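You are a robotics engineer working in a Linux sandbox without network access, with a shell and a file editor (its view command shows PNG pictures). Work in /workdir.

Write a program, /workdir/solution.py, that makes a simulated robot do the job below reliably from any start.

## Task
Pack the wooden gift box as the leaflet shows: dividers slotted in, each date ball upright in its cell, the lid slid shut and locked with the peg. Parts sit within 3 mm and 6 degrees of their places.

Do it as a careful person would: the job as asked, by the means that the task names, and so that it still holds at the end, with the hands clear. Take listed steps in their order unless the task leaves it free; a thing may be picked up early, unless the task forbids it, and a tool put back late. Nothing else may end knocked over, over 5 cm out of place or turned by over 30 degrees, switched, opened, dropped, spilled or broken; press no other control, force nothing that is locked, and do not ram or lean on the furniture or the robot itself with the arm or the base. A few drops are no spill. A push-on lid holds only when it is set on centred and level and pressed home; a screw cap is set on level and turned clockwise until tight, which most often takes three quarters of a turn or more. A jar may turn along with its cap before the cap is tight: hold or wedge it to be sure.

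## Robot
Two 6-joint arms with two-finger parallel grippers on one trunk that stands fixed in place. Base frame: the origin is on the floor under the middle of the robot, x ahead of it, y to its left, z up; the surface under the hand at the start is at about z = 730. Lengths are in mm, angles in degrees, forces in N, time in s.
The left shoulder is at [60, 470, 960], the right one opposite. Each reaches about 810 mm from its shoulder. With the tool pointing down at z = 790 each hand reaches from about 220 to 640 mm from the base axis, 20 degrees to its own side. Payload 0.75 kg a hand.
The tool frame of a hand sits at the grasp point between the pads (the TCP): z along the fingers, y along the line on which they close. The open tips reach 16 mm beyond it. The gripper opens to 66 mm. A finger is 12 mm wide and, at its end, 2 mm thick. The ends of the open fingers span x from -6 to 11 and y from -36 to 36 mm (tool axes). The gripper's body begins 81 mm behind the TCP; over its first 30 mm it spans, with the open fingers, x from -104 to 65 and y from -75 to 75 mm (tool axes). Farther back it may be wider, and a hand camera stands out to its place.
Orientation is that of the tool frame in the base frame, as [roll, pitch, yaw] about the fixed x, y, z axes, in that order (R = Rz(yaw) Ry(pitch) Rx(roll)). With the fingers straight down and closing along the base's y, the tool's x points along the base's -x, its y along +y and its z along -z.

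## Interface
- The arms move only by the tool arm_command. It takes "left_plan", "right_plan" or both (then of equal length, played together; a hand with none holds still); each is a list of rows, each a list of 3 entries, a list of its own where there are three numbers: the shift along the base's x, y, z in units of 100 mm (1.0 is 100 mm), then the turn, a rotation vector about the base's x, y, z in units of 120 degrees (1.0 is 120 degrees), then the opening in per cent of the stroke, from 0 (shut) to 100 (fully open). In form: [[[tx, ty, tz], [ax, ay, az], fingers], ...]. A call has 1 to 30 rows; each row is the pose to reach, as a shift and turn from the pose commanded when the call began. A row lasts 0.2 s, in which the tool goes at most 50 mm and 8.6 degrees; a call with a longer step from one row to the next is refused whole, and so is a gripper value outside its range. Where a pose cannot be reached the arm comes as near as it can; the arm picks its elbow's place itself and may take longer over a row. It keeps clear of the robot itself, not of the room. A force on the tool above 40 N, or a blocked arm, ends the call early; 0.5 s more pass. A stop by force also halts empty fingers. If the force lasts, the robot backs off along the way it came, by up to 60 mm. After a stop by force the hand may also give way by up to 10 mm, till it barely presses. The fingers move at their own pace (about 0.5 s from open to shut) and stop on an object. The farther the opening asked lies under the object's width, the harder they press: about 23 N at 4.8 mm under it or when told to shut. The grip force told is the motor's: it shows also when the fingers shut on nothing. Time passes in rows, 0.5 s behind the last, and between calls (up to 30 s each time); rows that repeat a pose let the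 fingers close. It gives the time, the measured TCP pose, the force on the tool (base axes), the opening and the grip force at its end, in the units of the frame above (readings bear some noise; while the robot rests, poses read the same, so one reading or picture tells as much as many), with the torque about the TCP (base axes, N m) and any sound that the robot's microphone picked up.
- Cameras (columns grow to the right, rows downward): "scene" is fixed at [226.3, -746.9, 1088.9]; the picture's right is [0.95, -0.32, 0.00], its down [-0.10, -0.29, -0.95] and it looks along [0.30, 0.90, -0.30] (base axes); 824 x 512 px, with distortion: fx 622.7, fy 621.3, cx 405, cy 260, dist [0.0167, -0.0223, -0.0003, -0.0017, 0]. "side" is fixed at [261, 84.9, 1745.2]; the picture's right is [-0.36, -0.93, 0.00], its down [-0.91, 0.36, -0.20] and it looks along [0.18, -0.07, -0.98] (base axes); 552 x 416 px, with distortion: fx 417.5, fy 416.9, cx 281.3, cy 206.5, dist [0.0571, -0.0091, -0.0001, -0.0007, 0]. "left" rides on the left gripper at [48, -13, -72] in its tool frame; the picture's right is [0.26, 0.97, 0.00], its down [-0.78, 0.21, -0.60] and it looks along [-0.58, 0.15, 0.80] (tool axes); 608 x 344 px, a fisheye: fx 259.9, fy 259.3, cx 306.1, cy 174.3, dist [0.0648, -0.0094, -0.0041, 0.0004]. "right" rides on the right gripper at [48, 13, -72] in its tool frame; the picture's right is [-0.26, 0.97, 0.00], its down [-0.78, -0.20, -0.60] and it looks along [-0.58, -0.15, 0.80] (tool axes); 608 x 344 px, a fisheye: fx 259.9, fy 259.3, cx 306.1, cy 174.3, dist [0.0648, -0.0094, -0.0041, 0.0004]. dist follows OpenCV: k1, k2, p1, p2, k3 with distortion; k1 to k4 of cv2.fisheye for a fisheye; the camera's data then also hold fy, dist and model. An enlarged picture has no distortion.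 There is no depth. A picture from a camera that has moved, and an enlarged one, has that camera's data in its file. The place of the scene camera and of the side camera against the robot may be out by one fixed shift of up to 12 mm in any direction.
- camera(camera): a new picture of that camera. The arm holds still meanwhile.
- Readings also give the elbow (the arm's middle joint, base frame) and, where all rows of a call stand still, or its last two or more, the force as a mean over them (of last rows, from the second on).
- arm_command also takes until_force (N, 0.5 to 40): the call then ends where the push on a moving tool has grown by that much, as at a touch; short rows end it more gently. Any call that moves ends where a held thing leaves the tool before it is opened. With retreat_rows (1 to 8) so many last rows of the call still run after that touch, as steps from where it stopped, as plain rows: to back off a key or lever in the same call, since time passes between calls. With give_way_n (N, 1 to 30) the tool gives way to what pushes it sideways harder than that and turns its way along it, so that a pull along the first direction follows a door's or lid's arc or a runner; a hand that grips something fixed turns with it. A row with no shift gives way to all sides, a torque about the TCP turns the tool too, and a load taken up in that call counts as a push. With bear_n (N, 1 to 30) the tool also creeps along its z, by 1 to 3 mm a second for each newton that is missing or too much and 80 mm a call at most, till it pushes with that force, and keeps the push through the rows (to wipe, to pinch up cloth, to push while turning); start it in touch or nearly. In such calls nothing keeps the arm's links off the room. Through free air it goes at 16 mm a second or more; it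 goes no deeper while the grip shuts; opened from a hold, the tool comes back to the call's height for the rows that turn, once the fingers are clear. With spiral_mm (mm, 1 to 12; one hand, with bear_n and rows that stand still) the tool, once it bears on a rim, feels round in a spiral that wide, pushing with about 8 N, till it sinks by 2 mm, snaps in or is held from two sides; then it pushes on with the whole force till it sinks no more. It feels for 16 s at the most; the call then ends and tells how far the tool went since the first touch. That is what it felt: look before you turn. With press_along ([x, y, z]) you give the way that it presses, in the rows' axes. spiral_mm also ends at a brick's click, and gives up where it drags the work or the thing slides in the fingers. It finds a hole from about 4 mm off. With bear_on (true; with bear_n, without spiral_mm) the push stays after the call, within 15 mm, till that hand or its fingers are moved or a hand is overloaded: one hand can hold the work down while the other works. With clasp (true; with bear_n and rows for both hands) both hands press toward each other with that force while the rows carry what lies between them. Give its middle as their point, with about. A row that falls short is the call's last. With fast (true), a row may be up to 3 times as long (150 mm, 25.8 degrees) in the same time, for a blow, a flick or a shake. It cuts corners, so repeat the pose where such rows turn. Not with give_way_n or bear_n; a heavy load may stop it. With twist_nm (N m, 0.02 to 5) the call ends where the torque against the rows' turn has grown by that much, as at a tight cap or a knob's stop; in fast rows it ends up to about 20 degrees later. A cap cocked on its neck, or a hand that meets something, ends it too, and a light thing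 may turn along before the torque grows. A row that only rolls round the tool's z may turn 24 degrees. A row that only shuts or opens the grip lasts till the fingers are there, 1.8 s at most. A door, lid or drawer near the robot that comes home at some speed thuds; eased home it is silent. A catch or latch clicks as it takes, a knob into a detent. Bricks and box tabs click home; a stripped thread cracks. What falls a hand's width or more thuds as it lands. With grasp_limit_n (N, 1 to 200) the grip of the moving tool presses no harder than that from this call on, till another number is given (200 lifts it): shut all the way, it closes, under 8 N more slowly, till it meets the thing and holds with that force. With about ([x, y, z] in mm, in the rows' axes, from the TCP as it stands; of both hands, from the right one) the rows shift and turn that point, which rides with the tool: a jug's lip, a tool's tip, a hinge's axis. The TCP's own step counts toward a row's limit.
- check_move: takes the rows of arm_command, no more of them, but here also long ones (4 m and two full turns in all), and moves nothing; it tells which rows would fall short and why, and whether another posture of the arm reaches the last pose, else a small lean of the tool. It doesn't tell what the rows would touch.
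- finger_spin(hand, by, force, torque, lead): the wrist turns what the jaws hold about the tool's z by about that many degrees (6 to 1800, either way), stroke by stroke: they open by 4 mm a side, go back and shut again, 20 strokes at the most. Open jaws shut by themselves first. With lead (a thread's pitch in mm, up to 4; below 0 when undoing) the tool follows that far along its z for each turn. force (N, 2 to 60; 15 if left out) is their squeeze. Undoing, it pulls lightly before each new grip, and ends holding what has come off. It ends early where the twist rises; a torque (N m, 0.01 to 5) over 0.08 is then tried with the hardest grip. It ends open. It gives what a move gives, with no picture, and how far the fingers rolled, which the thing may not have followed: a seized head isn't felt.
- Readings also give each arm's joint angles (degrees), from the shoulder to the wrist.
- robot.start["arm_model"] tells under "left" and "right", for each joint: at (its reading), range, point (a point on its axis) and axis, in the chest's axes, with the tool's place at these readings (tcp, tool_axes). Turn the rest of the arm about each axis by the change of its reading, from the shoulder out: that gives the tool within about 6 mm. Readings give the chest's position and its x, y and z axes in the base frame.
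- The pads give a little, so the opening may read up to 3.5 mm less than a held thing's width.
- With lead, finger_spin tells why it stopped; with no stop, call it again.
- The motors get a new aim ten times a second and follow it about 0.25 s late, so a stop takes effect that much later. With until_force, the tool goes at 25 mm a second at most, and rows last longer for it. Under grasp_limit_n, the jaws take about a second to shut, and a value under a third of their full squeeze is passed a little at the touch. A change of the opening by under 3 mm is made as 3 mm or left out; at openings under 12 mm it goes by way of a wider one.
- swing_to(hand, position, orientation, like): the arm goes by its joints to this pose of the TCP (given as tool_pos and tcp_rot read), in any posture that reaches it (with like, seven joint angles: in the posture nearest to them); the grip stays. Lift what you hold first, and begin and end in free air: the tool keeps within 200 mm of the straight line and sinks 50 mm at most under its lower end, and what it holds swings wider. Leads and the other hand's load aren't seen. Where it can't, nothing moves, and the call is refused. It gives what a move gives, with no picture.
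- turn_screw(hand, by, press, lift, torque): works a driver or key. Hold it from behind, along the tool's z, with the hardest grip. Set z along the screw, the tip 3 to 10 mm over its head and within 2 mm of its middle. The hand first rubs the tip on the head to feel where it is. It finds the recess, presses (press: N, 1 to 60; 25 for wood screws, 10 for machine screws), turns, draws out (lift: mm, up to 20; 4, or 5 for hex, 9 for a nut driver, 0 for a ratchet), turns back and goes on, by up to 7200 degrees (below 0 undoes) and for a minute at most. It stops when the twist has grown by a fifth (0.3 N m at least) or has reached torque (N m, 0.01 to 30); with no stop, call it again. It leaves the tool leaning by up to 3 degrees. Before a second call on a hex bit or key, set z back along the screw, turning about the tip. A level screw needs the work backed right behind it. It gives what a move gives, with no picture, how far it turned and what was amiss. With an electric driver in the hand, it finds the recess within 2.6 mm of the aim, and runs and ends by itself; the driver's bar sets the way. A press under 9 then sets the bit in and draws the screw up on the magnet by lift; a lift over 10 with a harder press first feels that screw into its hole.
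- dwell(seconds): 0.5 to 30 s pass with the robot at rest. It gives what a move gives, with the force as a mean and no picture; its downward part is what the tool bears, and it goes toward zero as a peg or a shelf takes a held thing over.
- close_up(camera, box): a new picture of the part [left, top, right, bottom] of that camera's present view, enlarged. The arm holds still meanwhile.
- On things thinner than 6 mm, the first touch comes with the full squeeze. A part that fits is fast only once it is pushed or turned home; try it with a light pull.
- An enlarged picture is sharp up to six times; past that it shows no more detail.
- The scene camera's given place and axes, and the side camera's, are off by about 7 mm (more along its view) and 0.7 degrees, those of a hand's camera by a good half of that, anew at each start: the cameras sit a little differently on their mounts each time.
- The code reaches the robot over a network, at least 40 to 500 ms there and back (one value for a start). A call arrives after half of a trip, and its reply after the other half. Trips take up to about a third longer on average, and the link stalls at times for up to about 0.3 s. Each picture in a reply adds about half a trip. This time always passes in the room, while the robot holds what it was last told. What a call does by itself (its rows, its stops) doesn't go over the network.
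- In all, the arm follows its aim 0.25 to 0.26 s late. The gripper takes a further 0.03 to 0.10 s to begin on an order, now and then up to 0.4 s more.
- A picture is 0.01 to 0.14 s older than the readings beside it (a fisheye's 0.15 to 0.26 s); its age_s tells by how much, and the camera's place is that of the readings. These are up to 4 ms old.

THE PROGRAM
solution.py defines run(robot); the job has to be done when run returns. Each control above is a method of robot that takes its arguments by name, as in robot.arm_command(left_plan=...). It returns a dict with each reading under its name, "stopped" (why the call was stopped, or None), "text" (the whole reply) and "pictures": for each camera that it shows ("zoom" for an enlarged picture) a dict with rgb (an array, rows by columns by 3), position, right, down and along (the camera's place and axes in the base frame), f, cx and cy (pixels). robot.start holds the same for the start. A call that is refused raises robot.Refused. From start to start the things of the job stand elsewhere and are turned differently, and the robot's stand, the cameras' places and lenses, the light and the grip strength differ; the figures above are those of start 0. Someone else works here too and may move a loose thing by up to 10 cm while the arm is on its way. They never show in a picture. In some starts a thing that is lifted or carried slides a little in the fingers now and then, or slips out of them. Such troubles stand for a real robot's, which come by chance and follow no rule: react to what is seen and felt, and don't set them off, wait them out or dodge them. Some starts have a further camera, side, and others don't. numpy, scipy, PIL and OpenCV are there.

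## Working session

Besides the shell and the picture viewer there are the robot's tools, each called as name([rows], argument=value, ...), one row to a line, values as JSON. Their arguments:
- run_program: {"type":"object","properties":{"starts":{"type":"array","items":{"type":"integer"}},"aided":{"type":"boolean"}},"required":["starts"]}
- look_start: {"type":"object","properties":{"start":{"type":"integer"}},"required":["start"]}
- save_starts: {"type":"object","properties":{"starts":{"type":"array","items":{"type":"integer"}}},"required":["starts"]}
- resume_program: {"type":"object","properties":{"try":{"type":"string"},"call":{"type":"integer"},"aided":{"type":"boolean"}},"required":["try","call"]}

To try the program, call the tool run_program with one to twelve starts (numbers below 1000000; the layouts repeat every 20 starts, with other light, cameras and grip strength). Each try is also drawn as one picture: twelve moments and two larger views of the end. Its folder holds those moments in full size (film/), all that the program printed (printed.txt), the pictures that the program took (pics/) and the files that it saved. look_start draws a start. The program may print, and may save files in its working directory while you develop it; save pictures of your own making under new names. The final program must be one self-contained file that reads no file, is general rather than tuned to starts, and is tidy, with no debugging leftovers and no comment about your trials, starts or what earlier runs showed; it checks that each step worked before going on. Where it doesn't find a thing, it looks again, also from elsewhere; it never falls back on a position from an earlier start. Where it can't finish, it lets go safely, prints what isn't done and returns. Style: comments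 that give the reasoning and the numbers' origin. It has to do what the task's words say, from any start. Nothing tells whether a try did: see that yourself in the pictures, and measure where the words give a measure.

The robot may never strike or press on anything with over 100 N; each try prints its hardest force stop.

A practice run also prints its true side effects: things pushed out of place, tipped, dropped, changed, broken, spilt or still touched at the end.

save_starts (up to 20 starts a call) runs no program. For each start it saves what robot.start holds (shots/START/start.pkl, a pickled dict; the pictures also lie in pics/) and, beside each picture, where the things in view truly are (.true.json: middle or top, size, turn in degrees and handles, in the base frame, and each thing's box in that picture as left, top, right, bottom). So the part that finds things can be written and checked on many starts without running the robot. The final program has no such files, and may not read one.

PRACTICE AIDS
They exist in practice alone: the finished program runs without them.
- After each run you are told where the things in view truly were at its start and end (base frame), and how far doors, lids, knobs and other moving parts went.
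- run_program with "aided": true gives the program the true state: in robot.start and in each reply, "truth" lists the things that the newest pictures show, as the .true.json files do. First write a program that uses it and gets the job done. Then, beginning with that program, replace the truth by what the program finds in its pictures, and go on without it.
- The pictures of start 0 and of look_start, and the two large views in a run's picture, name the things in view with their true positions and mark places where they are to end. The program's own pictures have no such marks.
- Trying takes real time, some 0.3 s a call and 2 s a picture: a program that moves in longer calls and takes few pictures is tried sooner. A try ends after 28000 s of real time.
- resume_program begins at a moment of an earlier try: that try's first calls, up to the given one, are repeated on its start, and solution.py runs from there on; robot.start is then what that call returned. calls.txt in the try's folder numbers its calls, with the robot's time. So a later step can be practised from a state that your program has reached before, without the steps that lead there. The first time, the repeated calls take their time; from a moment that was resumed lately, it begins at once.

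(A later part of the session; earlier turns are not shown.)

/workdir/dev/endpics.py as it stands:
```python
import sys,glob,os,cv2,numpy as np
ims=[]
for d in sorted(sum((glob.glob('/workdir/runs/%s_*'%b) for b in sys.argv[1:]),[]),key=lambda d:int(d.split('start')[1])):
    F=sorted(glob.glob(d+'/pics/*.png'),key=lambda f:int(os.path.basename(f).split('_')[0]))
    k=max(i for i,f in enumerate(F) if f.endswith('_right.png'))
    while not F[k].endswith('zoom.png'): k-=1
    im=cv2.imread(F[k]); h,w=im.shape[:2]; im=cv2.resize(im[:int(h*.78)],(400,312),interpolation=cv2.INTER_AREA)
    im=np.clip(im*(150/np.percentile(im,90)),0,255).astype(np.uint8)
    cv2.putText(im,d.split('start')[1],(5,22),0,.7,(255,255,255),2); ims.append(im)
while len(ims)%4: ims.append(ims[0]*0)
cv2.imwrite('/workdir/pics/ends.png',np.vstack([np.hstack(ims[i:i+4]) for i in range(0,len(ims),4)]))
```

run_program(starts=[158,159,160,161,162,163,164,165,166,167,168,169])

```text
start 158: the program ran to its end; ended at 931 s after 628 calls; force stops 0; side effects: none; picture: runs/068_start158/film.png
truly, at the start (base frame, mm): wooden gift box middle [533.0, 18.0, 757.0], turned -92.0 degrees; long divider middle [414.0, 270.0, 752.0], turned -86.0 degrees; short divider middle [350.0, 266.0, 752.0], turned -86.0 degrees; long divider middle [446.0, 272.0, 752.0], turned -86.0 degrees; short divider middle [382.0, 268.0, 752.0], turned -86.0 degrees; coconut date ball middle [445.0, -149.0, 756.0], turned -91.0 degrees; coconut date ball middle [444.0, -219.0, 756.0], turned -91.0 degrees; coconut date ball middle [443.0, -289.0, 756.0], turned -91.0 degrees; pistachio date ball middle [520.0, -150.0, 756.0], turned -91.0 degrees; pistachio date ball middle [519.0, -220.0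, 756.0], turned -91.0 degrees; pistachio date ball middle [518.0, -290.0, 756.0], turned -91.0 degrees; cocoa date ball middle [595.0, -151.0, 756.0], turned -91.0 degrees; cocoa date ball middle [594.0, -221.0, 756.0], turned -91.0 degrees; cocoa date ball middle [593.0, -291.0, 756.0], turned -91.0 degrees; sliding window lid middle [565.0, 280.0, 757.0], turned -86.0 degrees; brass peg middle [377.0, -303.0, 760.0], turned -91.0 degrees
truly, at the end (base frame, mm): wooden gift box middle [374.0, 31.0, 757.0], turned -89.0 degrees; long divider middle [401.0, 29.0, 748.0], turned -89.0 degrees; short divider middle [375.0, -1.0, 748.0], turned 1.0 degrees; long divider middle [348.0, 28.0, 748.0], turned -89.0 degrees; short divider middle [374.0, 59.0, 748.0], turned 1.0 degrees; coconut date ball middle [323.0, -31.0, 752.0], turned -91.0 degrees; coconut date ball middle [375.0, 28.0, 752.0], turned -125.0 degrees; coconut date ball middle [427.0, 90.0, 752.0], turned -105.0 degrees; pistachio date ball middle [428.0, 30.0, 752.0], turned -134.0 degrees; pistachio date ball middle [375.0, -29.0, 752.0], turned -28.0 degrees; pistachio date ball middle [320.0, 87.0, 752.0], turned -92.0 degrees; cocoa date ball middle [374.0, 87.0, 752.0], turned -81.0 degrees; cocoa date ball middle [321.0, 27.0, 752.0], turned -114.0 degrees; cocoa date ball middle [429.0, -29.0, 752.0], turned -148.0 degrees; sliding window lid middle [374.0, 34.0, 783.0], turned -89.0 degrees; brass peg middle [319.0, 126.0, 784.0], turned -91.0 degrees
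Trouble with a cocoa ball: the cocoa ball doesn't stand between the fingers.
Trouble with a cocoa ball: the cocoa ball doesn't stand between the fingers.

start 159: the program ran to its end; ended at 961 s after 597 calls; force stops 0; side effects: none; picture: runs/068_start159/film.png
truly, at the start (base frame, mm): wooden gift box middle [520.0, 31.0, 757.0], turned -90.0 degrees; long divider middle [401.0, 272.0, 752.0], turned -87.0 degrees; short divider middle [337.0, 268.0, 752.0], turned -87.0 degrees; long divider middle [433.0, 274.0, 752.0], turned -87.0 degrees; short divider middle [369.0, 270.0, 752.0], turned -87.0 degrees; coconut date ball middle [447.0, -136.0, 756.0], turned -96.0 degrees; coconut date ball middle [441.0, -205.0, 756.0], turned -96.0 degrees; coconut date ball middle [434.0, -275.0, 756.0], turned -96.0 degrees; pistachio date ball middle [522.0, -143.0, 756.0], turned -96.0 degrees; pistachio date ball middle [515.0, -213.0, 756.0], turned -96.0 degrees; pistachio date ball middle [508.0, -282.0, 756.0], turned -96.0 degrees; cocoa date ball middle [597.0, -150.0, 756.0], turned -96.0 degrees; cocoa date ball middle [590.0, -220.0, 756.0], turned -96.0 degrees; cocoa date ball middle [583.0, -290.0, 756.0], turned -96.0 degrees; sliding window lid middle [552.0, 281.0, 757.0], turned -87.0 degrees; brass peg middle [367.0, -283.0, 760.0], turned -96.0 degrees
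truly, at the end (base frame, mm): wooden gift box middle [374.0, 29.0, 757.0], turned -89.0 degrees; long divider middle [348.0, 26.0, 748.0], turned -89.0 degrees; short divider middle [374.0, 56.0, 748.0], turned 1.0 degrees; long divider middle [401.0, 27.0, 748.0], turned -89.0 degrees; short divider middle [375.0, -3.0, 748.0], turned 1.0 degrees; coconut date ball middle [324.0, -34.0, 752.0], turned -95.0 degrees; coconut date ball middle [375.0, 26.0, 752.0], turned -133.0 degrees; coconut date ball middle [427.0, 86.0, 752.0], turned -112.0 degrees; pistachio date ball middle [428.0, 29.0, 752.0], turned -141.0 degrees; pistachio date ball middle [376.0, -32.0, 752.0], turned -34.0 degrees; pistachio date ball middle [320.0, 85.0, 752.0], turned -98.0 degrees; cocoa date ball middle [374.0, 85.0, 752.0], turned -86.0 degrees; cocoa date ball middle [321.0, 26.0, 752.0], turned -120.0 degrees; cocoa date ball middle [429.0, -32.0, 752.0], turned -114.0 degrees; sliding window lid middle [374.0, 32.0, 783.0], turned -89.0 degrees; brass peg middle [320.0, 123.0, 784.0], turned -101.0 degrees
Trouble with entering the lid: the left arm was stopped: the lid has slipped out.

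start 160: the program ran to its end; ended at 887 s after 599 calls; force stops 0; side effects: none; picture: runs/068_start160/film.png
truly, at the start (base frame, mm): wooden gift box middle [487.0, 41.0, 757.0], turned -94.0 degrees; long divider middle [408.0, 293.0, 752.0], turned -85.0 degrees; short divider middle [344.0, 287.0, 752.0], turned -85.0 degrees; long divider middle [440.0, 296.0, 752.0], turned -85.0 degrees; short divider middle [376.0, 290.0, 752.0], turned -85.0 degrees; coconut date ball middle [420.0, -154.0, 756.0], turned -88.0 degrees; coconut date ball middle [423.0, -224.0, 756.0], turned -88.0 degrees; coconut date ball middle [425.0, -294.0, 756.0], turned -88.0 degrees; pistachio date ball middle [495.0, -151.0, 756.0], turned -88.0 degrees; pistachio date ball middle [498.0, -221.0, 756.0], turned -88.0 degrees; pistachio date ball middle [500.0, -291.0, 756.0], turned -88.0 degrees; cocoa date ball middle [570.0, -148.0, 756.0], turned -88.0 degrees; cocoa date ball middle [573.0, -218.0, 756.0], turned -88.0 degrees; cocoa date ball middle [575.0, -288.0, 756.0], turned -88.0 degrees; sliding window lid middle [558.0, 307.0, 757.0], turned -85.0 degrees; brass peg middle [361.0, -311.0, 760.0], turned -88.0 degrees
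truly, at the end (base frame, mm): wooden gift box middle [376.0, 30.0, 757.0], turned -90.0 degrees; long divider middle [403.0, 28.0, 748.0], turned -90.0 degrees; short divider middle [376.0, 57.0, 748.0], turned 0.0 degrees; long divider middle [350.0, 28.0, 748.0], turned -90.0 degrees; short divider middle [376.0, -2.0, 748.0], turned 0.0 degrees; coconut date ball middle [324.0, -31.0, 752.0], turned -89.0 degrees; coconut date ball middle [377.0, 28.0, 752.0], turned -122.0 degrees; coconut date ball middle [429.0, 88.0, 752.0], turned -105.0 degrees; pistachio date ball middle [429.0, 27.0, 752.0], turned -135.0 degrees; pistachio date ball middle [376.0, -31.0, 752.0], turned -28.0 degrees; pistachio date ball middle [323.0, 87.0, 752.0], turned -108.0 degrees; cocoa date ball middle [376.0, 87.0, 752.0], turned -80.0 degrees; cocoa date ball middle [323.0, 27.0, 752.0], turned -113.0 degrees; cocoa date ball middle [429.0, -32.0, 752.0], turned -146.0 degrees; sliding window lid middle [376.0, 33.0, 783.0], turned -90.0 degrees; brass peg middle [323.0, 126.0, 784.0], turned -77.0 degrees

start 161: the program ran to its end; ended at 906 s after 595 calls; force stops 0; side effects: none; picture: runs/068_start161/film.png
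truly, at the start (base frame, mm): wooden gift box middle [535.0, 36.0, 757.0], turned -88.0 degrees; long divider middle [397.0, 274.0, 752.0], turned -89.0 degrees; short divider middle [333.0, 273.0, 752.0], turned -89.0 degrees; long divider middle [429.0, 274.0, 752.0], turned -89.0 degrees; short divider middle [365.0, 273.0, 752.0], turned -89.0 degrees; coconut date ball middle [443.0, -145.0, 756.0], turned -88.0 degrees; coconut date ball middle [445.0, -215.0, 756.0], turned -88.0 degrees; coconut date ball middle [447.0, -285.0, 756.0], turned -88.0 degrees; pistachio date ball middle [518.0, -143.0, 756.0], turned -88.0 degrees; pistachio date ball middle [520.0, -213.0, 756.0], turned -88.0 degrees; pistachio date ball middle [522.0, -283.0, 756.0], turned -88.0 degrees; cocoa date ball middle [593.0, -141.0, 756.0], turned -88.0 degrees; cocoa date ball middle [595.0, -211.0, 756.0], turned -88.0 degrees; cocoa date ball middle [597.0, -281.0, 756.0], turned -88.0 degrees; sliding window lid middle [548.0, 276.0, 757.0], turned -89.0 degrees; brass peg middle [382.0, -302.0, 760.0], turned -88.0 degrees
truly, at the end (base frame, mm): wooden gift box middle [378.0, 30.0, 757.0], turned -88.0 degrees; long divider middle [352.0, 26.0, 748.0], turned -88.0 degrees; short divider middle [377.0, 57.0, 748.0], turned 2.0 degrees; long divider middle [405.0, 28.0, 748.0], turned -88.0 degrees; short divider middle [379.0, -2.0, 748.0], turned 2.0 degrees; coconut date ball middle [328.0, -32.0, 752.0], turned -87.0 degrees; coconut date ball middle [379.0, 28.0, 752.0], turned -120.0 degrees; coconut date ball middle [431.0, 89.0, 752.0], turned -103.0 degrees; pistachio date ball middle [430.0, 30.0, 752.0], turned -132.0 degrees; pistachio date ball middle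 [380.0, -30.0, 752.0], turned -25.0 degrees; pistachio date ball middle [324.0, 84.0, 752.0], turned -99.0 degrees; cocoa date ball middle [377.0, 87.0, 752.0], turned -79.0 degrees; cocoa date ball middle [325.0, 27.0, 752.0], turned -112.0 degrees; cocoa date ball middle [433.0, -29.0, 752.0], turned -105.0 degrees; sliding window lid middle [377.0, 33.0, 783.0], turned -88.0 degrees; brass peg middle [321.0, 124.0, 784.0], turned -90.0 degrees

start 162: the program ran to its end; ended at 1039 s after 668 calls; force stops 0; side effects: none; picture: runs/068_start162/film.png
truly, at the start (base frame, mm): wooden gift box middle [505.0, 56.0, 757.0], turned -91.0 degrees; long divider middle [403.0, 330.0, 752.0], turned -93.0 degrees; short divider middle [339.0, 333.0, 752.0], turned -93.0 degrees; long divider middle [435.0, 328.0, 752.0], turned -93.0 degrees; short divider middle [371.0, 331.0, 752.0], turned -93.0 degrees; coconut date ball middle [448.0, -138.0, 756.0], turned -92.0 degrees; coconut date ball middle [446.0, -208.0, 756.0], turned -92.0 degrees; coconut date ball middle [443.0, -278.0, 756.0], turned -92.0 degrees; pistachio date ball middle [523.0, -141.0, 756.0], turned -92.0 degrees; pistachio date ball middle [520.0, -211.0, 756.0], turned -92.0 degrees; pistachio date ball middle [518.0, -281.0, 756.0], turned -92.0 degrees; cocoa date ball middle [598.0, -144.0, 756.0], turned -92.0 degrees; cocoa date ball middle [595.0, -214.0, 756.0], turned -92.0 degrees; cocoa date ball middle [593.0, -284.0, 756.0], turned -92.0 degrees; sliding window lid middle [554.0, 322.0, 757.0], turned -93.0 degrees; brass peg middle [377.0, -291.0, 760.0], turned -92.0 degrees
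truly, at the end (base frame, mm): wooden gift box middle [387.0, 22.0, 757.0], turned -89.0 degrees; long divider middle [414.0, 20.0, 748.0], turned -89.0 degrees; short divider middle [387.0, 49.0, 748.0], turned 1.0 degrees; long divider middle [361.0, 19.0, 748.0], turned -89.0 degrees; short divider middle [388.0, -10.0, 748.0], turned 1.0 degrees; coconut date ball middle [337.0, -40.0, 752.0], turned -92.0 degrees; coconut date ball middle [388.0, 19.0, 752.0], turned -127.0 degrees; coconut date ball middle [441.0, 80.0, 752.0], turned -109.0 degrees; pistachio date ball middle [440.0, 21.0, 752.0], turned -137.0 degrees; pistachio date ball middle [389.0, -40.0, 752.0], turned -30.0 degrees; pistachio date ball middle [334.0, 77.0, 752.0], turned -93.0 degrees; cocoa date ball middle [386.0, 79.0, 752.0], turned -93.0 degrees; cocoa date ball middle [335.0, 18.0, 752.0], turned -116.0 degrees; cocoa date ball middle [442.0, -38.0, 752.0], turned -151.0 degrees; sliding window lid middle [387.0, 25.0, 783.0], turned -89.0 degrees; brass peg middle [332.0, 116.0, 784.0], turned -102.0 degrees
Trouble with fetching the box: the box isn't seen where it should be.

start 163: the program ran to its end; ended at 1085 s after 666 calls; force stops 0; side effects: none; picture: runs/068_start163/film.png
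truly, at the start (base frame, mm): wooden gift box middle [479.0, 50.0, 757.0], turned -89.0 degrees; long divider middle [419.0, 290.0, 752.0], turned -90.0 degrees; short divider middle [355.0, 290.0, 752.0], turned -90.0 degrees; long divider middle [451.0, 290.0, 752.0], turned -90.0 degrees; short divider middle [387.0, 290.0, 752.0], turned -90.0 degrees; coconut date ball middle [448.0, -135.0, 756.0], turned -90.0 degrees; coconut date ball middle [448.0, -205.0, 756.0], turned -90.0 degrees; coconut date ball middle [448.0, -275.0, 756.0], turned -90.0 degrees; pistachio date ball middle [523.0, -135.0, 756.0], turned -90.0 degrees; pistachio date ball middle [523.0, -205.0, 756.0], turned -90.0 degrees; pistachio date ball middle [523.0, -275.0, 756.0], turned -90.0 degrees; cocoa date ball middle [598.0, -135.0, 756.0], turned -90.0 degrees; cocoa date ball middle [598.0, -205.0, 756.0], turned -90.0 degrees; cocoa date ball middle [598.0, -275.0, 756.0], turned -90.0 degrees; sliding window lid middle [570.0, 290.0, 757.0], turned -90.0 degrees; brass peg middle [383.0, -291.0, 760.0], turned -90.0 degrees
truly, at the end (base frame, mm): wooden gift box middle [381.0, 25.0, 757.0], turned -88.0 degrees; long divider middle [408.0, 24.0, 748.0], turned -88.0 degrees; short divider middle [383.0, -7.0, 748.0], turned 2.0 degrees; long divider middle [355.0, 22.0, 748.0], turned -88.0 degrees; short divider middle [381.0, 52.0, 748.0], turned 2.0 degrees; coconut date ball middle [382.0, 22.0, 752.0], turned -130.0 degrees; coconut date ball middle [332.0, -37.0, 752.0], turned -88.0 degrees; coconut date ball middle [432.0, 83.0, 752.0], turned -106.0 degrees; pistachio date ball middle [436.0, 24.0, 752.0], turned -124.0 degrees; pistachio date ball middle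 [384.0, -37.0, 752.0], turned -28.0 degrees; pistachio date ball middle [327.0, 81.0, 752.0], turned -90.0 degrees; cocoa date ball middle [380.0, 81.0, 752.0], turned -93.0 degrees; cocoa date ball middle [328.0, 21.0, 752.0], turned -115.0 degrees; cocoa date ball middle [438.0, -34.0, 752.0], turned -147.0 degrees; sliding window lid middle [381.0, 28.0, 783.0], turned -88.0 degrees; brass peg middle [325.0, 118.0, 784.0], turned -100.0 degrees

start 164: the program ran to its end; ended at 1124 s after 669 calls; force stops 0; side effects: none; picture: runs/068_start164/film.png
truly, at the start (base frame, mm): wooden gift box middle [535.0, 20.0, 757.0], turned -100.0 degrees; long divider middle [403.0, 321.0, 752.0], turned -95.0 degrees; short divider middle [340.0, 327.0, 752.0], turned -95.0 degrees; long divider middle [435.0, 318.0, 752.0], turned -95.0 degrees; short divider middle [372.0, 324.0, 752.0], turned -95.0 degrees; coconut date ball middle [431.0, -159.0, 756.0], turned -89.0 degrees; coconut date ball middle [432.0, -229.0, 756.0], turned -89.0 degrees; coconut date ball middle [434.0, -298.0, 756.0], turned -89.0 degrees; pistachio date ball middle [506.0, -157.0, 756.0], turned -89.0 degrees; pistachio date ball middle [507.0, -227.0, 756.0], turned -89.0 degrees; pistachio date ball middle [509.0, -297.0, 756.0], turned -89.0 degrees; cocoa date ball middle [581.0, -156.0, 756.0], turned -89.0 degrees; cocoa date ball middle [582.0, -226.0, 756.0], turned -89.0 degrees; cocoa date ball middle [584.0, -296.0, 756.0], turned -89.0 degrees; sliding window lid middle [554.0, 307.0, 757.0], turned -95.0 degrees; brass peg middle [369.0, -315.0, 760.0], turned -89.0 degrees
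truly, at the end (base frame, mm): wooden gift box middle [379.0, 23.0, 757.0], turned -90.0 degrees; long divider middle [405.0, 20.0, 748.0], turned -90.0 degrees; short divider middle [379.0, 50.0, 748.0], turned 0.0 degrees; long divider middle [352.0, 20.0, 748.0], turned -90.0 degrees; short divider middle [379.0, -9.0, 748.0], turned 0.0 degrees; coconut date ball middle [327.0, -38.0, 752.0], turned -89.0 degrees; coconut date ball middle [380.0, 21.0, 752.0], turned -122.0 degrees; coconut date ball middle [432.0, 80.0, 752.0], turned -108.0 degrees; pistachio date ball middle [433.0, 21.0, 752.0], turned -124.0 degrees; pistachio date ball middle [379.0, -39.0, 752.0], turned -27.0 degrees; pistachio date ball middle [326.0, 80.0, 752.0], turned -89.0 degrees; cocoa date ball middle [377.0, 79.0, 752.0], turned -89.0 degrees; cocoa date ball middle [325.0, 20.0, 752.0], turned -114.0 degrees; cocoa date ball middle [432.0, -37.0, 752.0], turned -147.0 degrees; sliding window lid middle [379.0, 25.0, 783.0], turned -90.0 degrees; brass peg middle [325.0, 118.0, 784.0], turned -89.0 degrees
Trouble with finding the box: the box isn't seen well.
Trouble with a coconut ball: the right arm was stopped: the coconut ball has slipped out.

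start 165: the program ran to its end; ended at 1270 s after 718 calls; force stops 0; side effects: none; picture: runs/068_start165/film.png
truly, at the start (base frame, mm): wooden gift box middle [537.0, 49.0, 757.0], turned -80.0 degrees; long divider middle [411.0, 308.0, 752.0], turned -88.0 degrees; short divider middle [347.0, 306.0, 752.0], turned -88.0 degrees; long divider middle [443.0, 309.0, 752.0], turned -88.0 degrees; short divider middle [379.0, 307.0, 752.0], turned -88.0 degrees; coconut date ball middle [445.0, -146.0, 756.0], turned -93.0 degrees; coconut date ball middle [442.0, -216.0, 756.0], turned -93.0 degrees; coconut date ball middle [439.0, -286.0, 756.0], turned -93.0 degrees; pistachio date ball middle [520.0, -150.0, 756.0], turned -93.0 degrees; pistachio date ball middle [517.0, -220.0, 756.0], turned -93.0 degrees; pistachio date ball middle [514.0, -290.0, 756.0], turned -93.0 degrees; cocoa date ball middle [595.0, -153.0, 756.0], turned -93.0 degrees; cocoa date ball middle [592.0, -223.0, 756.0], turned -93.0 degrees; cocoa date ball middle [588.0, -293.0, 756.0], turned -93.0 degrees; sliding window lid middle [562.0, 313.0, 757.0], turned -88.0 degrees; brass peg middle [373.0, -298.0, 760.0], turned -93.0 degrees
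truly, at the end (base frame, mm): wooden gift box middle [377.0, 31.0, 757.0], turned -89.0 degrees; long divider middle [404.0, 29.0, 748.0], turned -89.0 degrees; short divider middle [377.0, -1.0, 748.0], turned 0.0 degrees; long divider middle [351.0, 28.0, 748.0], turned -89.0 degrees; short divider middle [377.0, 58.0, 748.0], turned 1.0 degrees; coconut date ball middle [325.0, -31.0, 752.0], turned -93.0 degrees; coconut date ball middle [378.0, 30.0, 752.0], turned -127.0 degrees; coconut date ball middle [430.0, 90.0, 752.0], turned -109.0 degrees; pistachio date ball middle [432.0, 29.0, 752.0], turned -139.0 degrees; pistachio date ball middle [377.0, -30.0, 752.0], turned -36.0 degrees; pistachio date ball middle [325.0, 87.0, 752.0], turned -95.0 degrees; cocoa date ball middle [377.0, 88.0, 752.0], turned -85.0 degrees; cocoa date ball middle [323.0, 29.0, 752.0], turned -117.0 degrees; cocoa date ball middle [431.0, -30.0, 752.0], turned -151.0 degrees; sliding window lid middle [377.0, 33.0, 783.0], turned -89.0 degrees; brass peg middle [323.0, 126.0, 784.0], turned -101.0 degrees
Trouble with entering the lid: the lid jams and shoves the box.

start 166: the program ran to its end; ended at 898 s after 567 calls; force stops 0; side effects: none; picture: runs/068_start166/film.png
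truly, at the start (base frame, mm): wooden gift box middle [495.0, 45.0, 757.0], turned -104.0 degrees; long divider middle [408.0, 321.0, 752.0], turned -93.0 degrees; short divider middle [344.0, 325.0, 752.0], turned -93.0 degrees; long divider middle [440.0, 319.0, 752.0], turned -93.0 degrees; short divider middle [376.0, 323.0, 752.0], turned -93.0 degrees; coconut date ball middle [455.0, -156.0, 756.0], turned -88.0 degrees; coconut date ball middle [458.0, -226.0, 756.0], turned -88.0 degrees; coconut date ball middle [461.0, -296.0, 756.0], turned -88.0 degrees; pistachio date ball middle [530.0, -153.0, 756.0], turned -88.0 degrees; pistachio date ball middle [533.0, -223.0, 756.0], turned -88.0 degrees; pistachio date ball middle [536.0, -293.0, 756.0], turned -88.0 degrees; cocoa date ball middle [605.0, -151.0, 756.0], turned -88.0 degrees; cocoa date ball middle [608.0, -221.0, 756.0], turned -88.0 degrees; cocoa date ball middle [610.0, -291.0, 756.0], turned -88.0 degrees; sliding window lid middle [558.0, 312.0, 757.0], turned -93.0 degrees; brass peg middle [396.0, -314.0, 760.0], turned -88.0 degrees
truly, at the end (base frame, mm): wooden gift box middle [376.0, 35.0, 757.0], turned -88.0 degrees; long divider middle [402.0, 33.0, 748.0], turned -88.0 degrees; short divider middle [377.0, 2.0, 748.0], turned 2.0 degrees; long divider middle [349.0, 31.0, 748.0], turned -88.0 degrees; short divider middle [375.0, 62.0, 748.0], turned 2.0 degrees; coconut date ball middle [325.0, -29.0, 752.0], turned -85.0 degrees; coconut date ball middle [377.0, 33.0, 752.0], turned -118.0 degrees; coconut date ball middle [426.0, 93.0, 752.0], turned -101.0 degrees; pistachio date ball middle [429.0, 35.0, 752.0], turned -130.0 degrees; pistachio date ball middle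 [379.0, -27.0, 752.0], turned -24.0 degrees; pistachio date ball middle [321.0, 89.0, 752.0], turned -92.0 degrees; cocoa date ball middle [373.0, 92.0, 752.0], turned -76.0 degrees; cocoa date ball middle [324.0, 30.0, 752.0], turned -110.0 degrees; cocoa date ball middle [430.0, -25.0, 752.0], turned -143.0 degrees; sliding window lid middle [375.0, 38.0, 783.0], turned -88.0 degrees; brass peg middle [319.0, 128.0, 784.0], turned -89.0 degrees

start 167: the program ran to its end; ended at 978 s after 608 calls; force stops 0; side effects: none; picture: runs/068_start167/film.png
truly, at the start (base frame, mm): wooden gift box middle [497.0, 41.0, 757.0], turned -97.0 degrees; long divider middle [408.0, 309.0, 752.0], turned -96.0 degrees; short divider middle [344.0, 316.0, 752.0], turned -96.0 degrees; long divider middle [440.0, 306.0, 752.0], turned -96.0 degrees; short divider middle [376.0, 312.0, 752.0], turned -96.0 degrees; coconut date ball middle [438.0, -138.0, 756.0], turned -90.0 degrees; coconut date ball middle [437.0, -208.0, 756.0], turned -90.0 degrees; coconut date ball middle [436.0, -278.0, 756.0], turned -90.0 degrees; pistachio date ball middle [513.0, -138.0, 756.0], turned -90.0 degrees; pistachio date ball middle [512.0, -208.0, 756.0], turned -90.0 degrees; pistachio date ball middle [511.0, -278.0, 756.0], turned -90.0 degrees; cocoa date ball middle [588.0, -139.0, 756.0], turned -90.0 degrees; cocoa date ball middle [587.0, -209.0, 756.0], turned -90.0 degrees; cocoa date ball middle [586.0, -279.0, 756.0], turned -90.0 degrees; sliding window lid middle [558.0, 294.0, 757.0], turned -96.0 degrees; brass peg middle [371.0, -292.0, 760.0], turned -90.0 degrees
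truly, at the end (base frame, mm): wooden gift box middle [378.0, 22.0, 757.0], turned -88.0 degrees; long divider middle [405.0, 20.0, 748.0], turned -88.0 degrees; short divider middle [379.0, -10.0, 748.0], turned 2.0 degrees; long divider middle [352.0, 18.0, 748.0], turned -88.0 degrees; short divider middle [377.0, 48.0, 748.0], turned 2.0 degrees; coconut date ball middle [328.0, -42.0, 752.0], turned -91.0 degrees; coconut date ball middle [377.0, 19.0, 752.0], turned -125.0 degrees; coconut date ball middle [430.0, 81.0, 752.0], turned -85.0 degrees; pistachio date ball middle [431.0, 21.0, 752.0], turned -134.0 degrees; pistachio date ball middle [381.0, -40.0, 752.0], turned -29.0 degrees; pistachio date ball middle [322.0, 76.0, 752.0], turned -91.0 degrees; cocoa date ball middle [376.0, 77.0, 752.0], turned -91.0 degrees; cocoa date ball middle [326.0, 17.0, 752.0], turned -115.0 degrees; cocoa date ball middle [434.0, -38.0, 752.0], turned -148.0 degrees; sliding window lid middle [378.0, 24.0, 783.0], turned -88.0 degrees; brass peg middle [322.0, 115.0, 784.0], turned -100.0 degrees

start 168: the program ran to its end; ended at 1119 s after 670 calls; force stops 0; side effects: none; picture: runs/068_start168/film.png
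truly, at the start (base frame, mm): wooden gift box middle [532.0, 29.0, 757.0], turned -95.0 degrees; long divider middle [410.0, 294.0, 752.0], turned -96.0 degrees; short divider middle [347.0, 301.0, 752.0], turned -96.0 degrees; long divider middle [442.0, 291.0, 752.0], turned -96.0 degrees; short divider middle [378.0, 298.0, 752.0], turned -96.0 degrees; coconut date ball middle [418.0, -158.0, 756.0], turned -86.0 degrees; coconut date ball middle [424.0, -228.0, 756.0], turned -86.0 degrees; coconut date ball middle [429.0, -298.0, 756.0], turned -86.0 degrees; pistachio date ball middle [493.0, -152.0, 756.0], turned -86.0 degrees; pistachio date ball middle [499.0, -222.0, 756.0], turned -86.0 degrees; pistachio date ball middle [504.0, -292.0, 756.0], turned -86.0 degrees; cocoa date ball middle [568.0, -146.0, 756.0], turned -86.0 degrees; cocoa date ball middle [573.0, -216.0, 756.0], turned -86.0 degrees; cocoa date ball middle [579.0, -286.0, 756.0], turned -86.0 degrees; sliding window lid middle [561.0, 279.0, 757.0], turned -96.0 degrees; brass peg middle [366.0, -318.0, 760.0], turned -86.0 degrees
truly, at the end (base frame, mm): wooden gift box middle [377.0, 30.0, 757.0], turned -89.0 degrees; long divider middle [404.0, 28.0, 748.0], turned -89.0 degrees; short divider middle [378.0, -2.0, 748.0], turned 1.0 degrees; long divider middle [351.0, 27.0, 748.0], turned -89.0 degrees; short divider middle [377.0, 57.0, 748.0], turned 1.0 degrees; coconut date ball middle [326.0, -33.0, 752.0], turned -86.0 degrees; coconut date ball middle [378.0, 26.0, 752.0], turned -118.0 degrees; coconut date ball middle [430.0, 88.0, 752.0], turned -100.0 degrees; pistachio date ball middle [431.0, 27.0, 752.0], turned -134.0 degrees; pistachio date ball middle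 [379.0, -32.0, 752.0], turned -24.0 degrees; pistachio date ball middle [324.0, 85.0, 752.0], turned -96.0 degrees; cocoa date ball middle [377.0, 87.0, 752.0], turned -77.0 degrees; cocoa date ball middle [324.0, 26.0, 752.0], turned -110.0 degrees; cocoa date ball middle [432.0, -31.0, 752.0], turned -144.0 degrees; sliding window lid middle [377.0, 33.0, 783.0], turned -89.0 degrees; brass peg middle [322.0, 124.0, 784.0], turned -91.0 degrees

start 169: the program ran to its end; ended at 1061 s after 633 calls; force stops 0; side effects: none; picture: runs/068_start169/film.png
truly, at the start (base frame, mm): wooden gift box middle [474.0, 68.0, 757.0], turned -94.0 degrees; long divider middle [402.0, 326.0, 752.0], turned -93.0 degrees; short divider middle [338.0, 329.0, 752.0], turned -93.0 degrees; long divider middle [434.0, 324.0, 752.0], turned -93.0 degrees; short divider middle [370.0, 327.0, 752.0], turned -93.0 degrees; coconut date ball middle [438.0, -146.0, 756.0], turned -88.0 degrees; coconut date ball middle [440.0, -216.0, 756.0], turned -88.0 degrees; coconut date ball middle [442.0, -286.0, 756.0], turned -88.0 degrees; pistachio date ball middle [513.0, -144.0, 756.0], turned -88.0 degrees; pistachio date ball middle [515.0, -214.0, 756.0], turned -88.0 degrees; pistachio date ball middle [517.0, -284.0, 756.0], turned -88.0 degrees; cocoa date ball middle [588.0, -142.0, 756.0], turned -88.0 degrees; cocoa date ball middle [590.0, -212.0, 756.0], turned -88.0 degrees; cocoa date ball middle [592.0, -282.0, 756.0], turned -88.0 degrees; sliding window lid middle [552.0, 318.0, 757.0], turned -93.0 degrees; brass peg middle [377.0, -303.0, 760.0], turned -88.0 degrees
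truly, at the end (base frame, mm): wooden gift box middle [377.0, 29.0, 757.0], turned -89.0 degrees; long divider middle [404.0, 26.0, 748.0], turned -89.0 degrees; short divider middle [377.0, 56.0, 748.0], turned 1.0 degrees; long divider middle [351.0, 26.0, 748.0], turned -89.0 degrees; short divider middle [377.0, -4.0, 748.0], turned 1.0 degrees; coconut date ball middle [325.0, -32.0, 752.0], turned -89.0 degrees; coconut date ball middle [377.0, 26.0, 752.0], turned -122.0 degrees; coconut date ball middle [429.0, 86.0, 752.0], turned -105.0 degrees; pistachio date ball middle [431.0, 26.0, 752.0], turned -134.0 degrees; pistachio date ball middle [378.0, -32.0, 752.0], turned -28.0 degrees; pistachio date ball middle [324.0, 85.0, 752.0], turned -90.0 degrees; cocoa date ball middle [378.0, 85.0, 752.0], turned -80.0 degrees; cocoa date ball middle [325.0, 25.0, 752.0], turned -114.0 degrees; cocoa date ball middle [431.0, -32.0, 752.0], turned -146.0 degrees; sliding window lid middle [377.0, 32.0, 783.0], turned -89.0 degrees; brass peg middle [323.0, 124.0, 784.0], turned -84.0 degrees
Trouble with the peg: the right arm was stopped: the peg has slipped out.
```

```bash
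cd /workdir; cmp solution.py old/solution_v10.py && echo same; tail -3 dev/final_more.txt; cat >> dev/final_more.txt <<'E'
158 374 31 -89 401 29 375 -1 348 28 374 59 323 -31 375 28 427 90 428 30 375 -29 320 87 374 87 321 27 429 -29 374 34 319 126
159 374 29 -89 348 26 374 56 401 27 375 -3 324 -34 375 26 427 86 428 29 376 -32 320 85 374 85 321 26 429 -32 374 32 320 123
160 376 30 -90 403 28 376 57 350 28 376 -2 324 -31 377 28 429 88 429 27 376 -31 323 87 376 87 323 27 429 -32 376 33 323 126
161 378 30 -88 352 26 377 57 405 28 379 -2 328 -32 379 28 431 89 430 30 380 -30 324 84 377 87 325 27 433 -29 377 33 321 124
162 387 22 -89 414 20 387 49 361 19 388 -10 337 -40 388 19 441 80 440 21 389 -40 334 77 386 79 335 18 442 -38 387 25 332 116
163 381 25 -88 408 24 383 -7 355 22 381 52 382 22 332 -37 432 83 436 24 384 -37 327 81 380 81 328 21 438 -34 381 28 325 118
164 379 23 -90 405 20 379 50 352 20 379 -9 327 -38 380 21 432 80 433 21 379 -39 326 80 377 79 325 20 432 -37 379 25 325 118
165 377 31 -89 404 29 377 -1 351 28 377 58 325 -31 378 30 430 90 432 29 377 -30 325 87 377 88 323 29 431 -30 377 33 323 126
166 376 35 -88 402 33 377 2 349 31 375 62 325 -29 377 33 426 93 429 35 379 -27 321 89 373 92 324 30 430 -25 375 38 319 128
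167 378 22 -88 405 20 379 -10 352 18 377 48 328 -42 377 19 430 81 431 21 381 -40 322 76 376 77 326 17 434 -38 378 24 322 115
168 377 30 -89 404 28 378 -2 351 27 377 57 326 -33 378 26 430 88 431 27 379 -32 324 85 377 87 324 26 432 -31 377 33 322 124
169 377 29 -89 404 26 377 56 351 26 377 -4 325 -32 377 26 429 86 431 26 378 -32 324 85 378 85 325 25 431 -32 377 32 323 124
E
python3 dev/final.py | tail -12; cd dev; python3 endpics.py 068; ls ../runs/068_start165 | head
```

```text
same
155 378 34 -88 405 32 377 60 352 30 379 2 329 -30 380 32 428 93 430 34 381 -28 323 89 377 90 326 29 434 -25 378 37 321 127
156 396 -36 -73 423 -30 406 -66 371 -45 389 -10 397 -37 432 35 363 -109 448 -22 414 -93 329 4 381 18 346 -53 466 -79 395 -33 318 41
157 377 28 -87 404 27 376 56 351 25 379 -4 327 -36 377 26 428 88 432 28 379 -33 321 81 375 85 324 23 434 -31 377 31 320 122
158 dividers 0.8  balls max 1.5 mean 0.9  lid 0.3  peg 0.4
159 dividers 0.2  balls max 1.8 mean 0.9  lid 0.3  peg 0.7
160 dividers 0.5  balls max 1.4 mean 0.7  lid 0.3  peg 0.2
161 dividers 0.6  balls max 2.1 mean 1.3  lid 0.9  peg 0.7
162 dividers 0.3  balls max 1.9 mean 0.9  lid 0.2  peg 0.3
163 dividers 0.5  balls max 1.8 mean 1.1  lid 0.4  peg 0.6
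164 dividers 0.5  balls max 1.7 mean 1.1  lid 0.8  peg 0.3
165 dividers 0.6  balls max 1.9 mean 1.2  lid 1.0  peg 0.3
166 dividers 0.7  balls max 1.4 mean 0.9  lid 0.8  peg 0.2
167 dividers 0.7  balls max 1.4 mean 0.9  lid 0.6  peg 0.4
168 dividers 0.3  balls max 1.7 mean 1.0  lid 0.2  peg 0.3
169 dividers 0.9  balls max 1.4 mean 0.8  lid 0.3  peg 0.3
calls.txt
film
film.png
pics
printed.txt
solution.py
```

View /workdir/pics/ends.png

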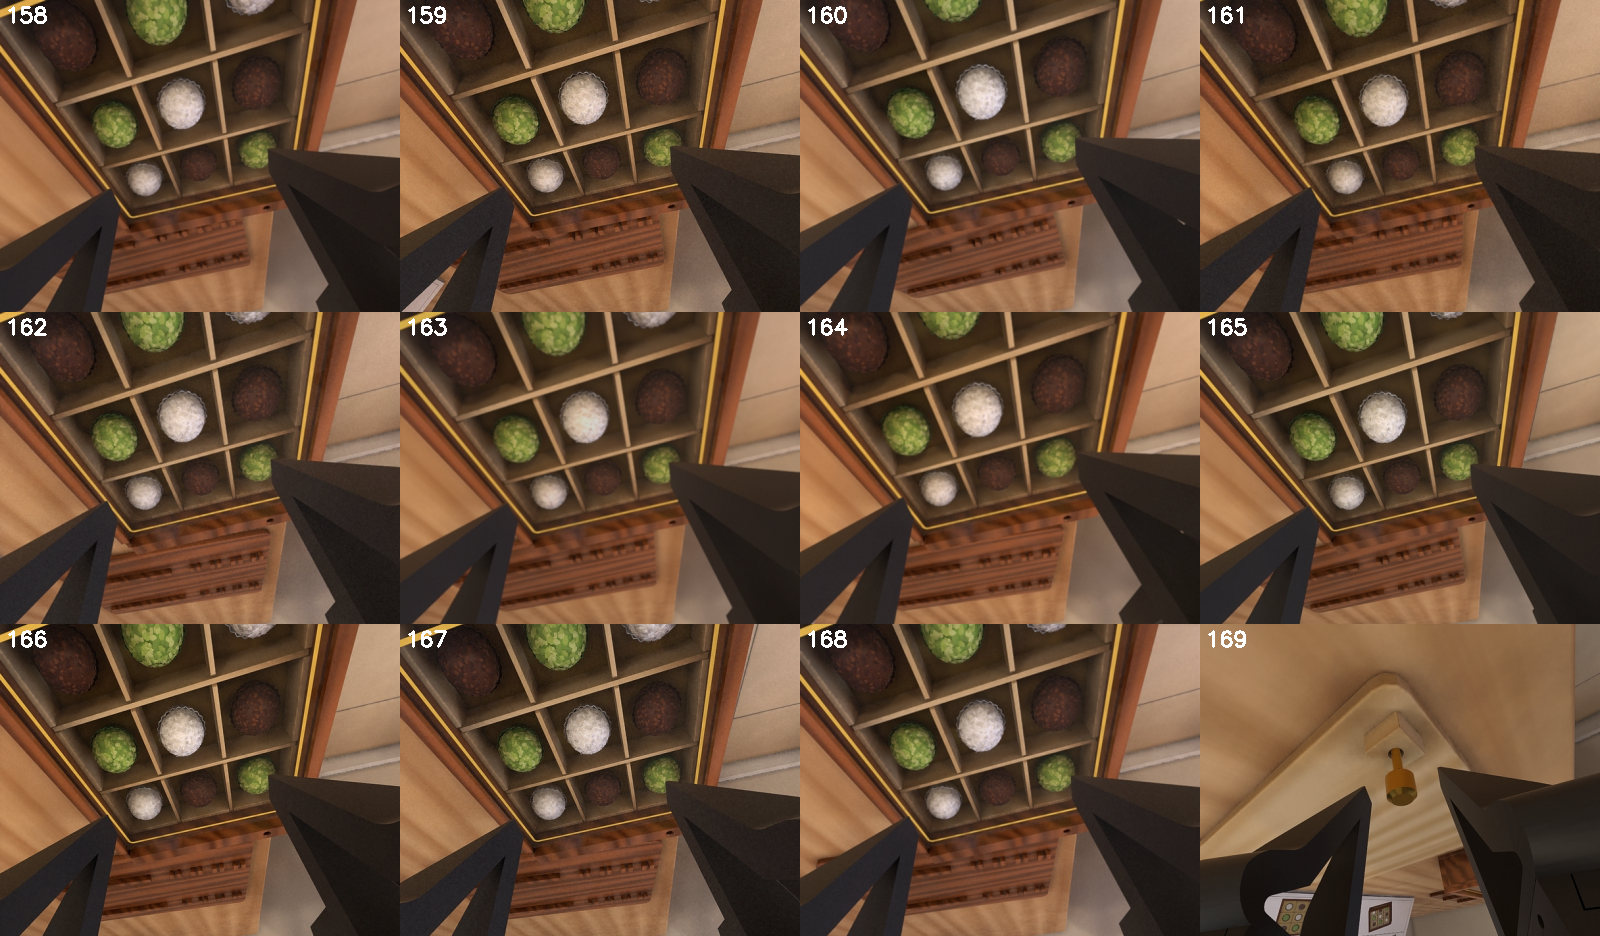

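View /workdir/runs/068_start169/film.png

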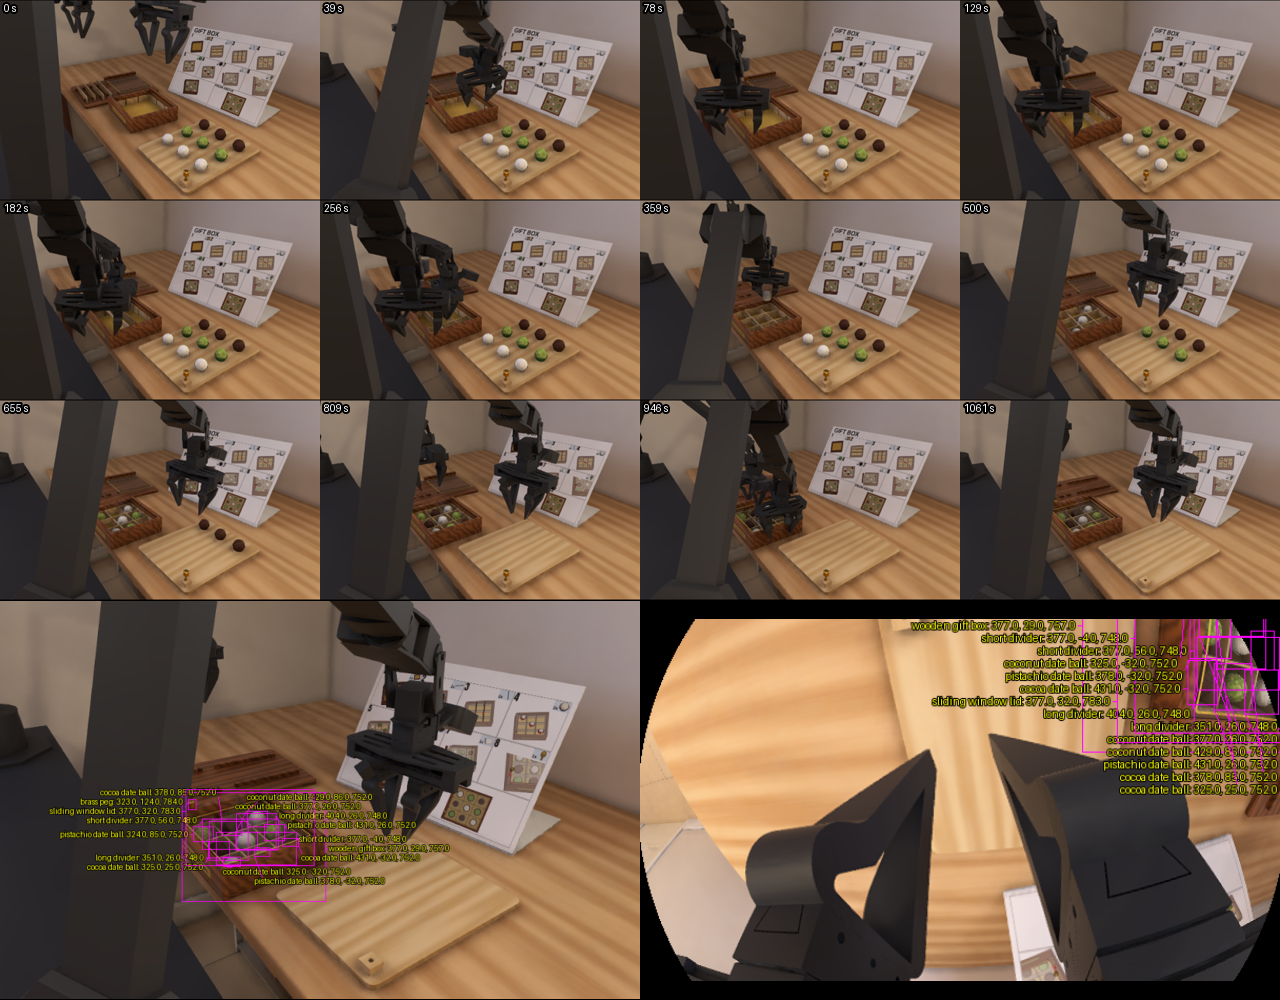

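```bash
cd /workdir/runs/068_start165; cat printed.txt; wc -l calls.txt; grep -n -i "swing" calls.txt | cut -c1-120; tail -135 calls.txt | cut -c1-70 | awk '{printf "%s | ", $0; if (NR%3==0) print ""}'; ls pics | grep png | tail -60 | tr '\n' ' '
```

```text
Trouble with entering the lid: the lid jams and shoves the box.
718 calls.txt
1:1 1.5 s swing_to
2:2 3.0 s swing_to
572:572 1020.6 s swing_to
573:573 1022.9 s swing_to
590:590 1055.6 s swing_to
591:591 1057.5 s swing_to
584 1045.2 s arm_command | 585 1047.0 s arm_command | 586 1049.3 s arm_command | 
587 1052.1 s arm_command | 588 1052.4 s camera | 589 1054.5 s arm_command | 
590 1055.6 s swing_to | 591 1057.5 s swing_to | 592 1062.6 s arm_command | 
593 1067.7 s arm_command | 594 1068.0 s close_up | 595 1071.2 s arm_command | 
596 1071.6 s close_up | 597 1073.7 s arm_command | 598 1074.1 s close_up | 
599 1076.6 s arm_command | 600 1076.9 s close_up | 601 1079.7 s arm_command | 
602 1080.1 s close_up | 603 1083.2 s arm_command | 604 1083.6 s close_up | 
605 1086.9 s arm_command | 606 1088.9 s arm_command | 607 1091.4 s arm_command | 
608 1091.8 s close_up | 609 1094.8 s arm_command | 610 1097.3 s arm_command | 
611 1099.2 s arm_command | 612 1101.5 s arm_command | 613 1108.4 s arm_command | 
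614 1110.2 s arm_command | 615 1112.5 s arm_command | 616 1117.5 s arm_command | 
617 1119.8 s arm_command | 618 1122.1 s arm_command | 619 1122.4 s close_up | 
620 1126.3 s arm_command | 621 1131.2 s arm_command | 622 1131.6 s camera | 
623 1137.3 s arm_command | 624 1137.7 s close_up | 625 1140.3 s arm_command | 
626 1142.0 s arm_command | 627 1143.6 s arm_command | 628 1145.3 s arm_command | 
629 1146.9 s arm_command | 630 1148.6 s arm_command | 631 1148.9 s close_up | 
632 1150.8 s arm_command | 633 1153.4 s arm_command | 634 1153.8 s close_up | 
635 1159.5 s arm_command | 636 1161.3 s arm_command | 637 1163.0 s arm_command | 
638 1164.6 s arm_command | 639 1166.4 s arm_command | 640 1168.1 s arm_command | 
641 1168.5 s close_up | 642 1169.4 s close_up | 643 1171.9 s arm_command | 
644 1172.3 s close_up | 645 1173.2 s close_up | 646 1176.1 s arm_command | 
647 1176.5 s close_up | 648 1177.6 s close_up | 649 1179.9 s arm_command | 
650 1181.6 s arm_command | 651 1183.2 s arm_command | 652 1183.6 s close_up | 
653 1184.4 s close_up | 654 1187.0 s arm_command | 655 1187.3 s close_up | 
656 1188.2 s close_up | 657 1190.2 s arm_command | 658 1190.6 s close_up | 
659 1191.5 s close_up | 660 1193.5 s arm_command | 661 1193.8 s close_up | 
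662 1194.7 s close_up | 663 1197.6 s arm_command | 664 1197.9 s close_up | 
665 1198.8 s close_up | 666 1201.1 s arm_command | 667 1202.7 s arm_command | 
668 1203.0 s close_up | 669 1203.9 s close_up | 670 1206.4 s arm_command | 
671 1206.8 s close_up | 672 1207.6 s close_up | 673 1209.7 s arm_command | 
674 1210.0 s close_up | 675 1210.9 s close_up | 676 1212.9 s arm_command | 
677 1213.3 s close_up | 678 1214.5 s close_up | 679 1216.6 s arm_command | 
680 1217.0 s close_up | 681 1217.9 s close_up | 682 1220.0 s arm_command | 
683 1220.4 s close_up | 684 1221.3 s close_up | 685 1223.4 s arm_command | 
686 1223.8 s close_up | 687 1224.7 s close_up | 688 1226.8 s arm_command | 
689 1227.1 s close_up | 690 1228.0 s close_up | 691 1230.4 s arm_command | 
692 1230.8 s close_up | 693 1231.7 s close_up | 694 1234.0 s arm_command | 
695 1235.7 s arm_command | 696 1236.1 s close_up | 697 1237.0 s close_up | 
698 1239.6 s arm_command | 699 1240.0 s close_up | 700 1240.9 s close_up | 
701 1243.0 s arm_command | 702 1243.4 s close_up | 703 1244.4 s close_up | 
704 1246.4 s arm_command | 705 1246.7 s close_up | 706 1247.6 s close_up | 
707 1250.5 s arm_command | 708 1250.8 s close_up | 709 1251.7 s close_up | 
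710 1254.4 s arm_command | 711 1254.8 s close_up | 712 1255.8 s close_up | 
713 1257.9 s arm_command | 714 1259.4 s arm_command | 715 1261.7 s arm_command | 
716 1262.0 s close_up | 717 1265.8 s arm_command | 718 1270.0 s arm_command | 
644_right.png 650_zoom.png 652_zoom.png 654_zoom.png 656_zoom.png 658_zoom.png 661_zoom.png 665_zoom.png 676_zoom.png 679_right.png 681_zoom.png 689_zoom.png 692_zoom.png 699_zoom.png 700_zoom.png 702_zoom.png 703_zoom.png 705_zoom.png 706_zoom.png 710_zoom.png 711_zoom.png 713_zoom.png 714_zoom.png 716_zoom.png 717_zoom.png 719_zoom.png 720_zoom.png 722_zoom.png 723_zoom.png 727_zoom.png 728_zoom.png 730_zoom.png 731_zoom.png 733_zoom.png 734_zoom.png 736_zoom.png 737_zoom.png 739_zoom.png 740_zoom.png 742_zoom.png 743_zoom.png 745_zoom.png 746_zoom.png 748_zoom.png 749_zoom.png 751_zoom.png 752_zoom.png 755_zoom.png 756_zoom.png 758_zoom.png 759_zoom.png 761_zoom.png 762_zoom.png 764_zoom.png 765_zoom.png 767_zoom.png 768_zoom.png 770_zoom.png 771_zoom.png 775_zoom.png 
```

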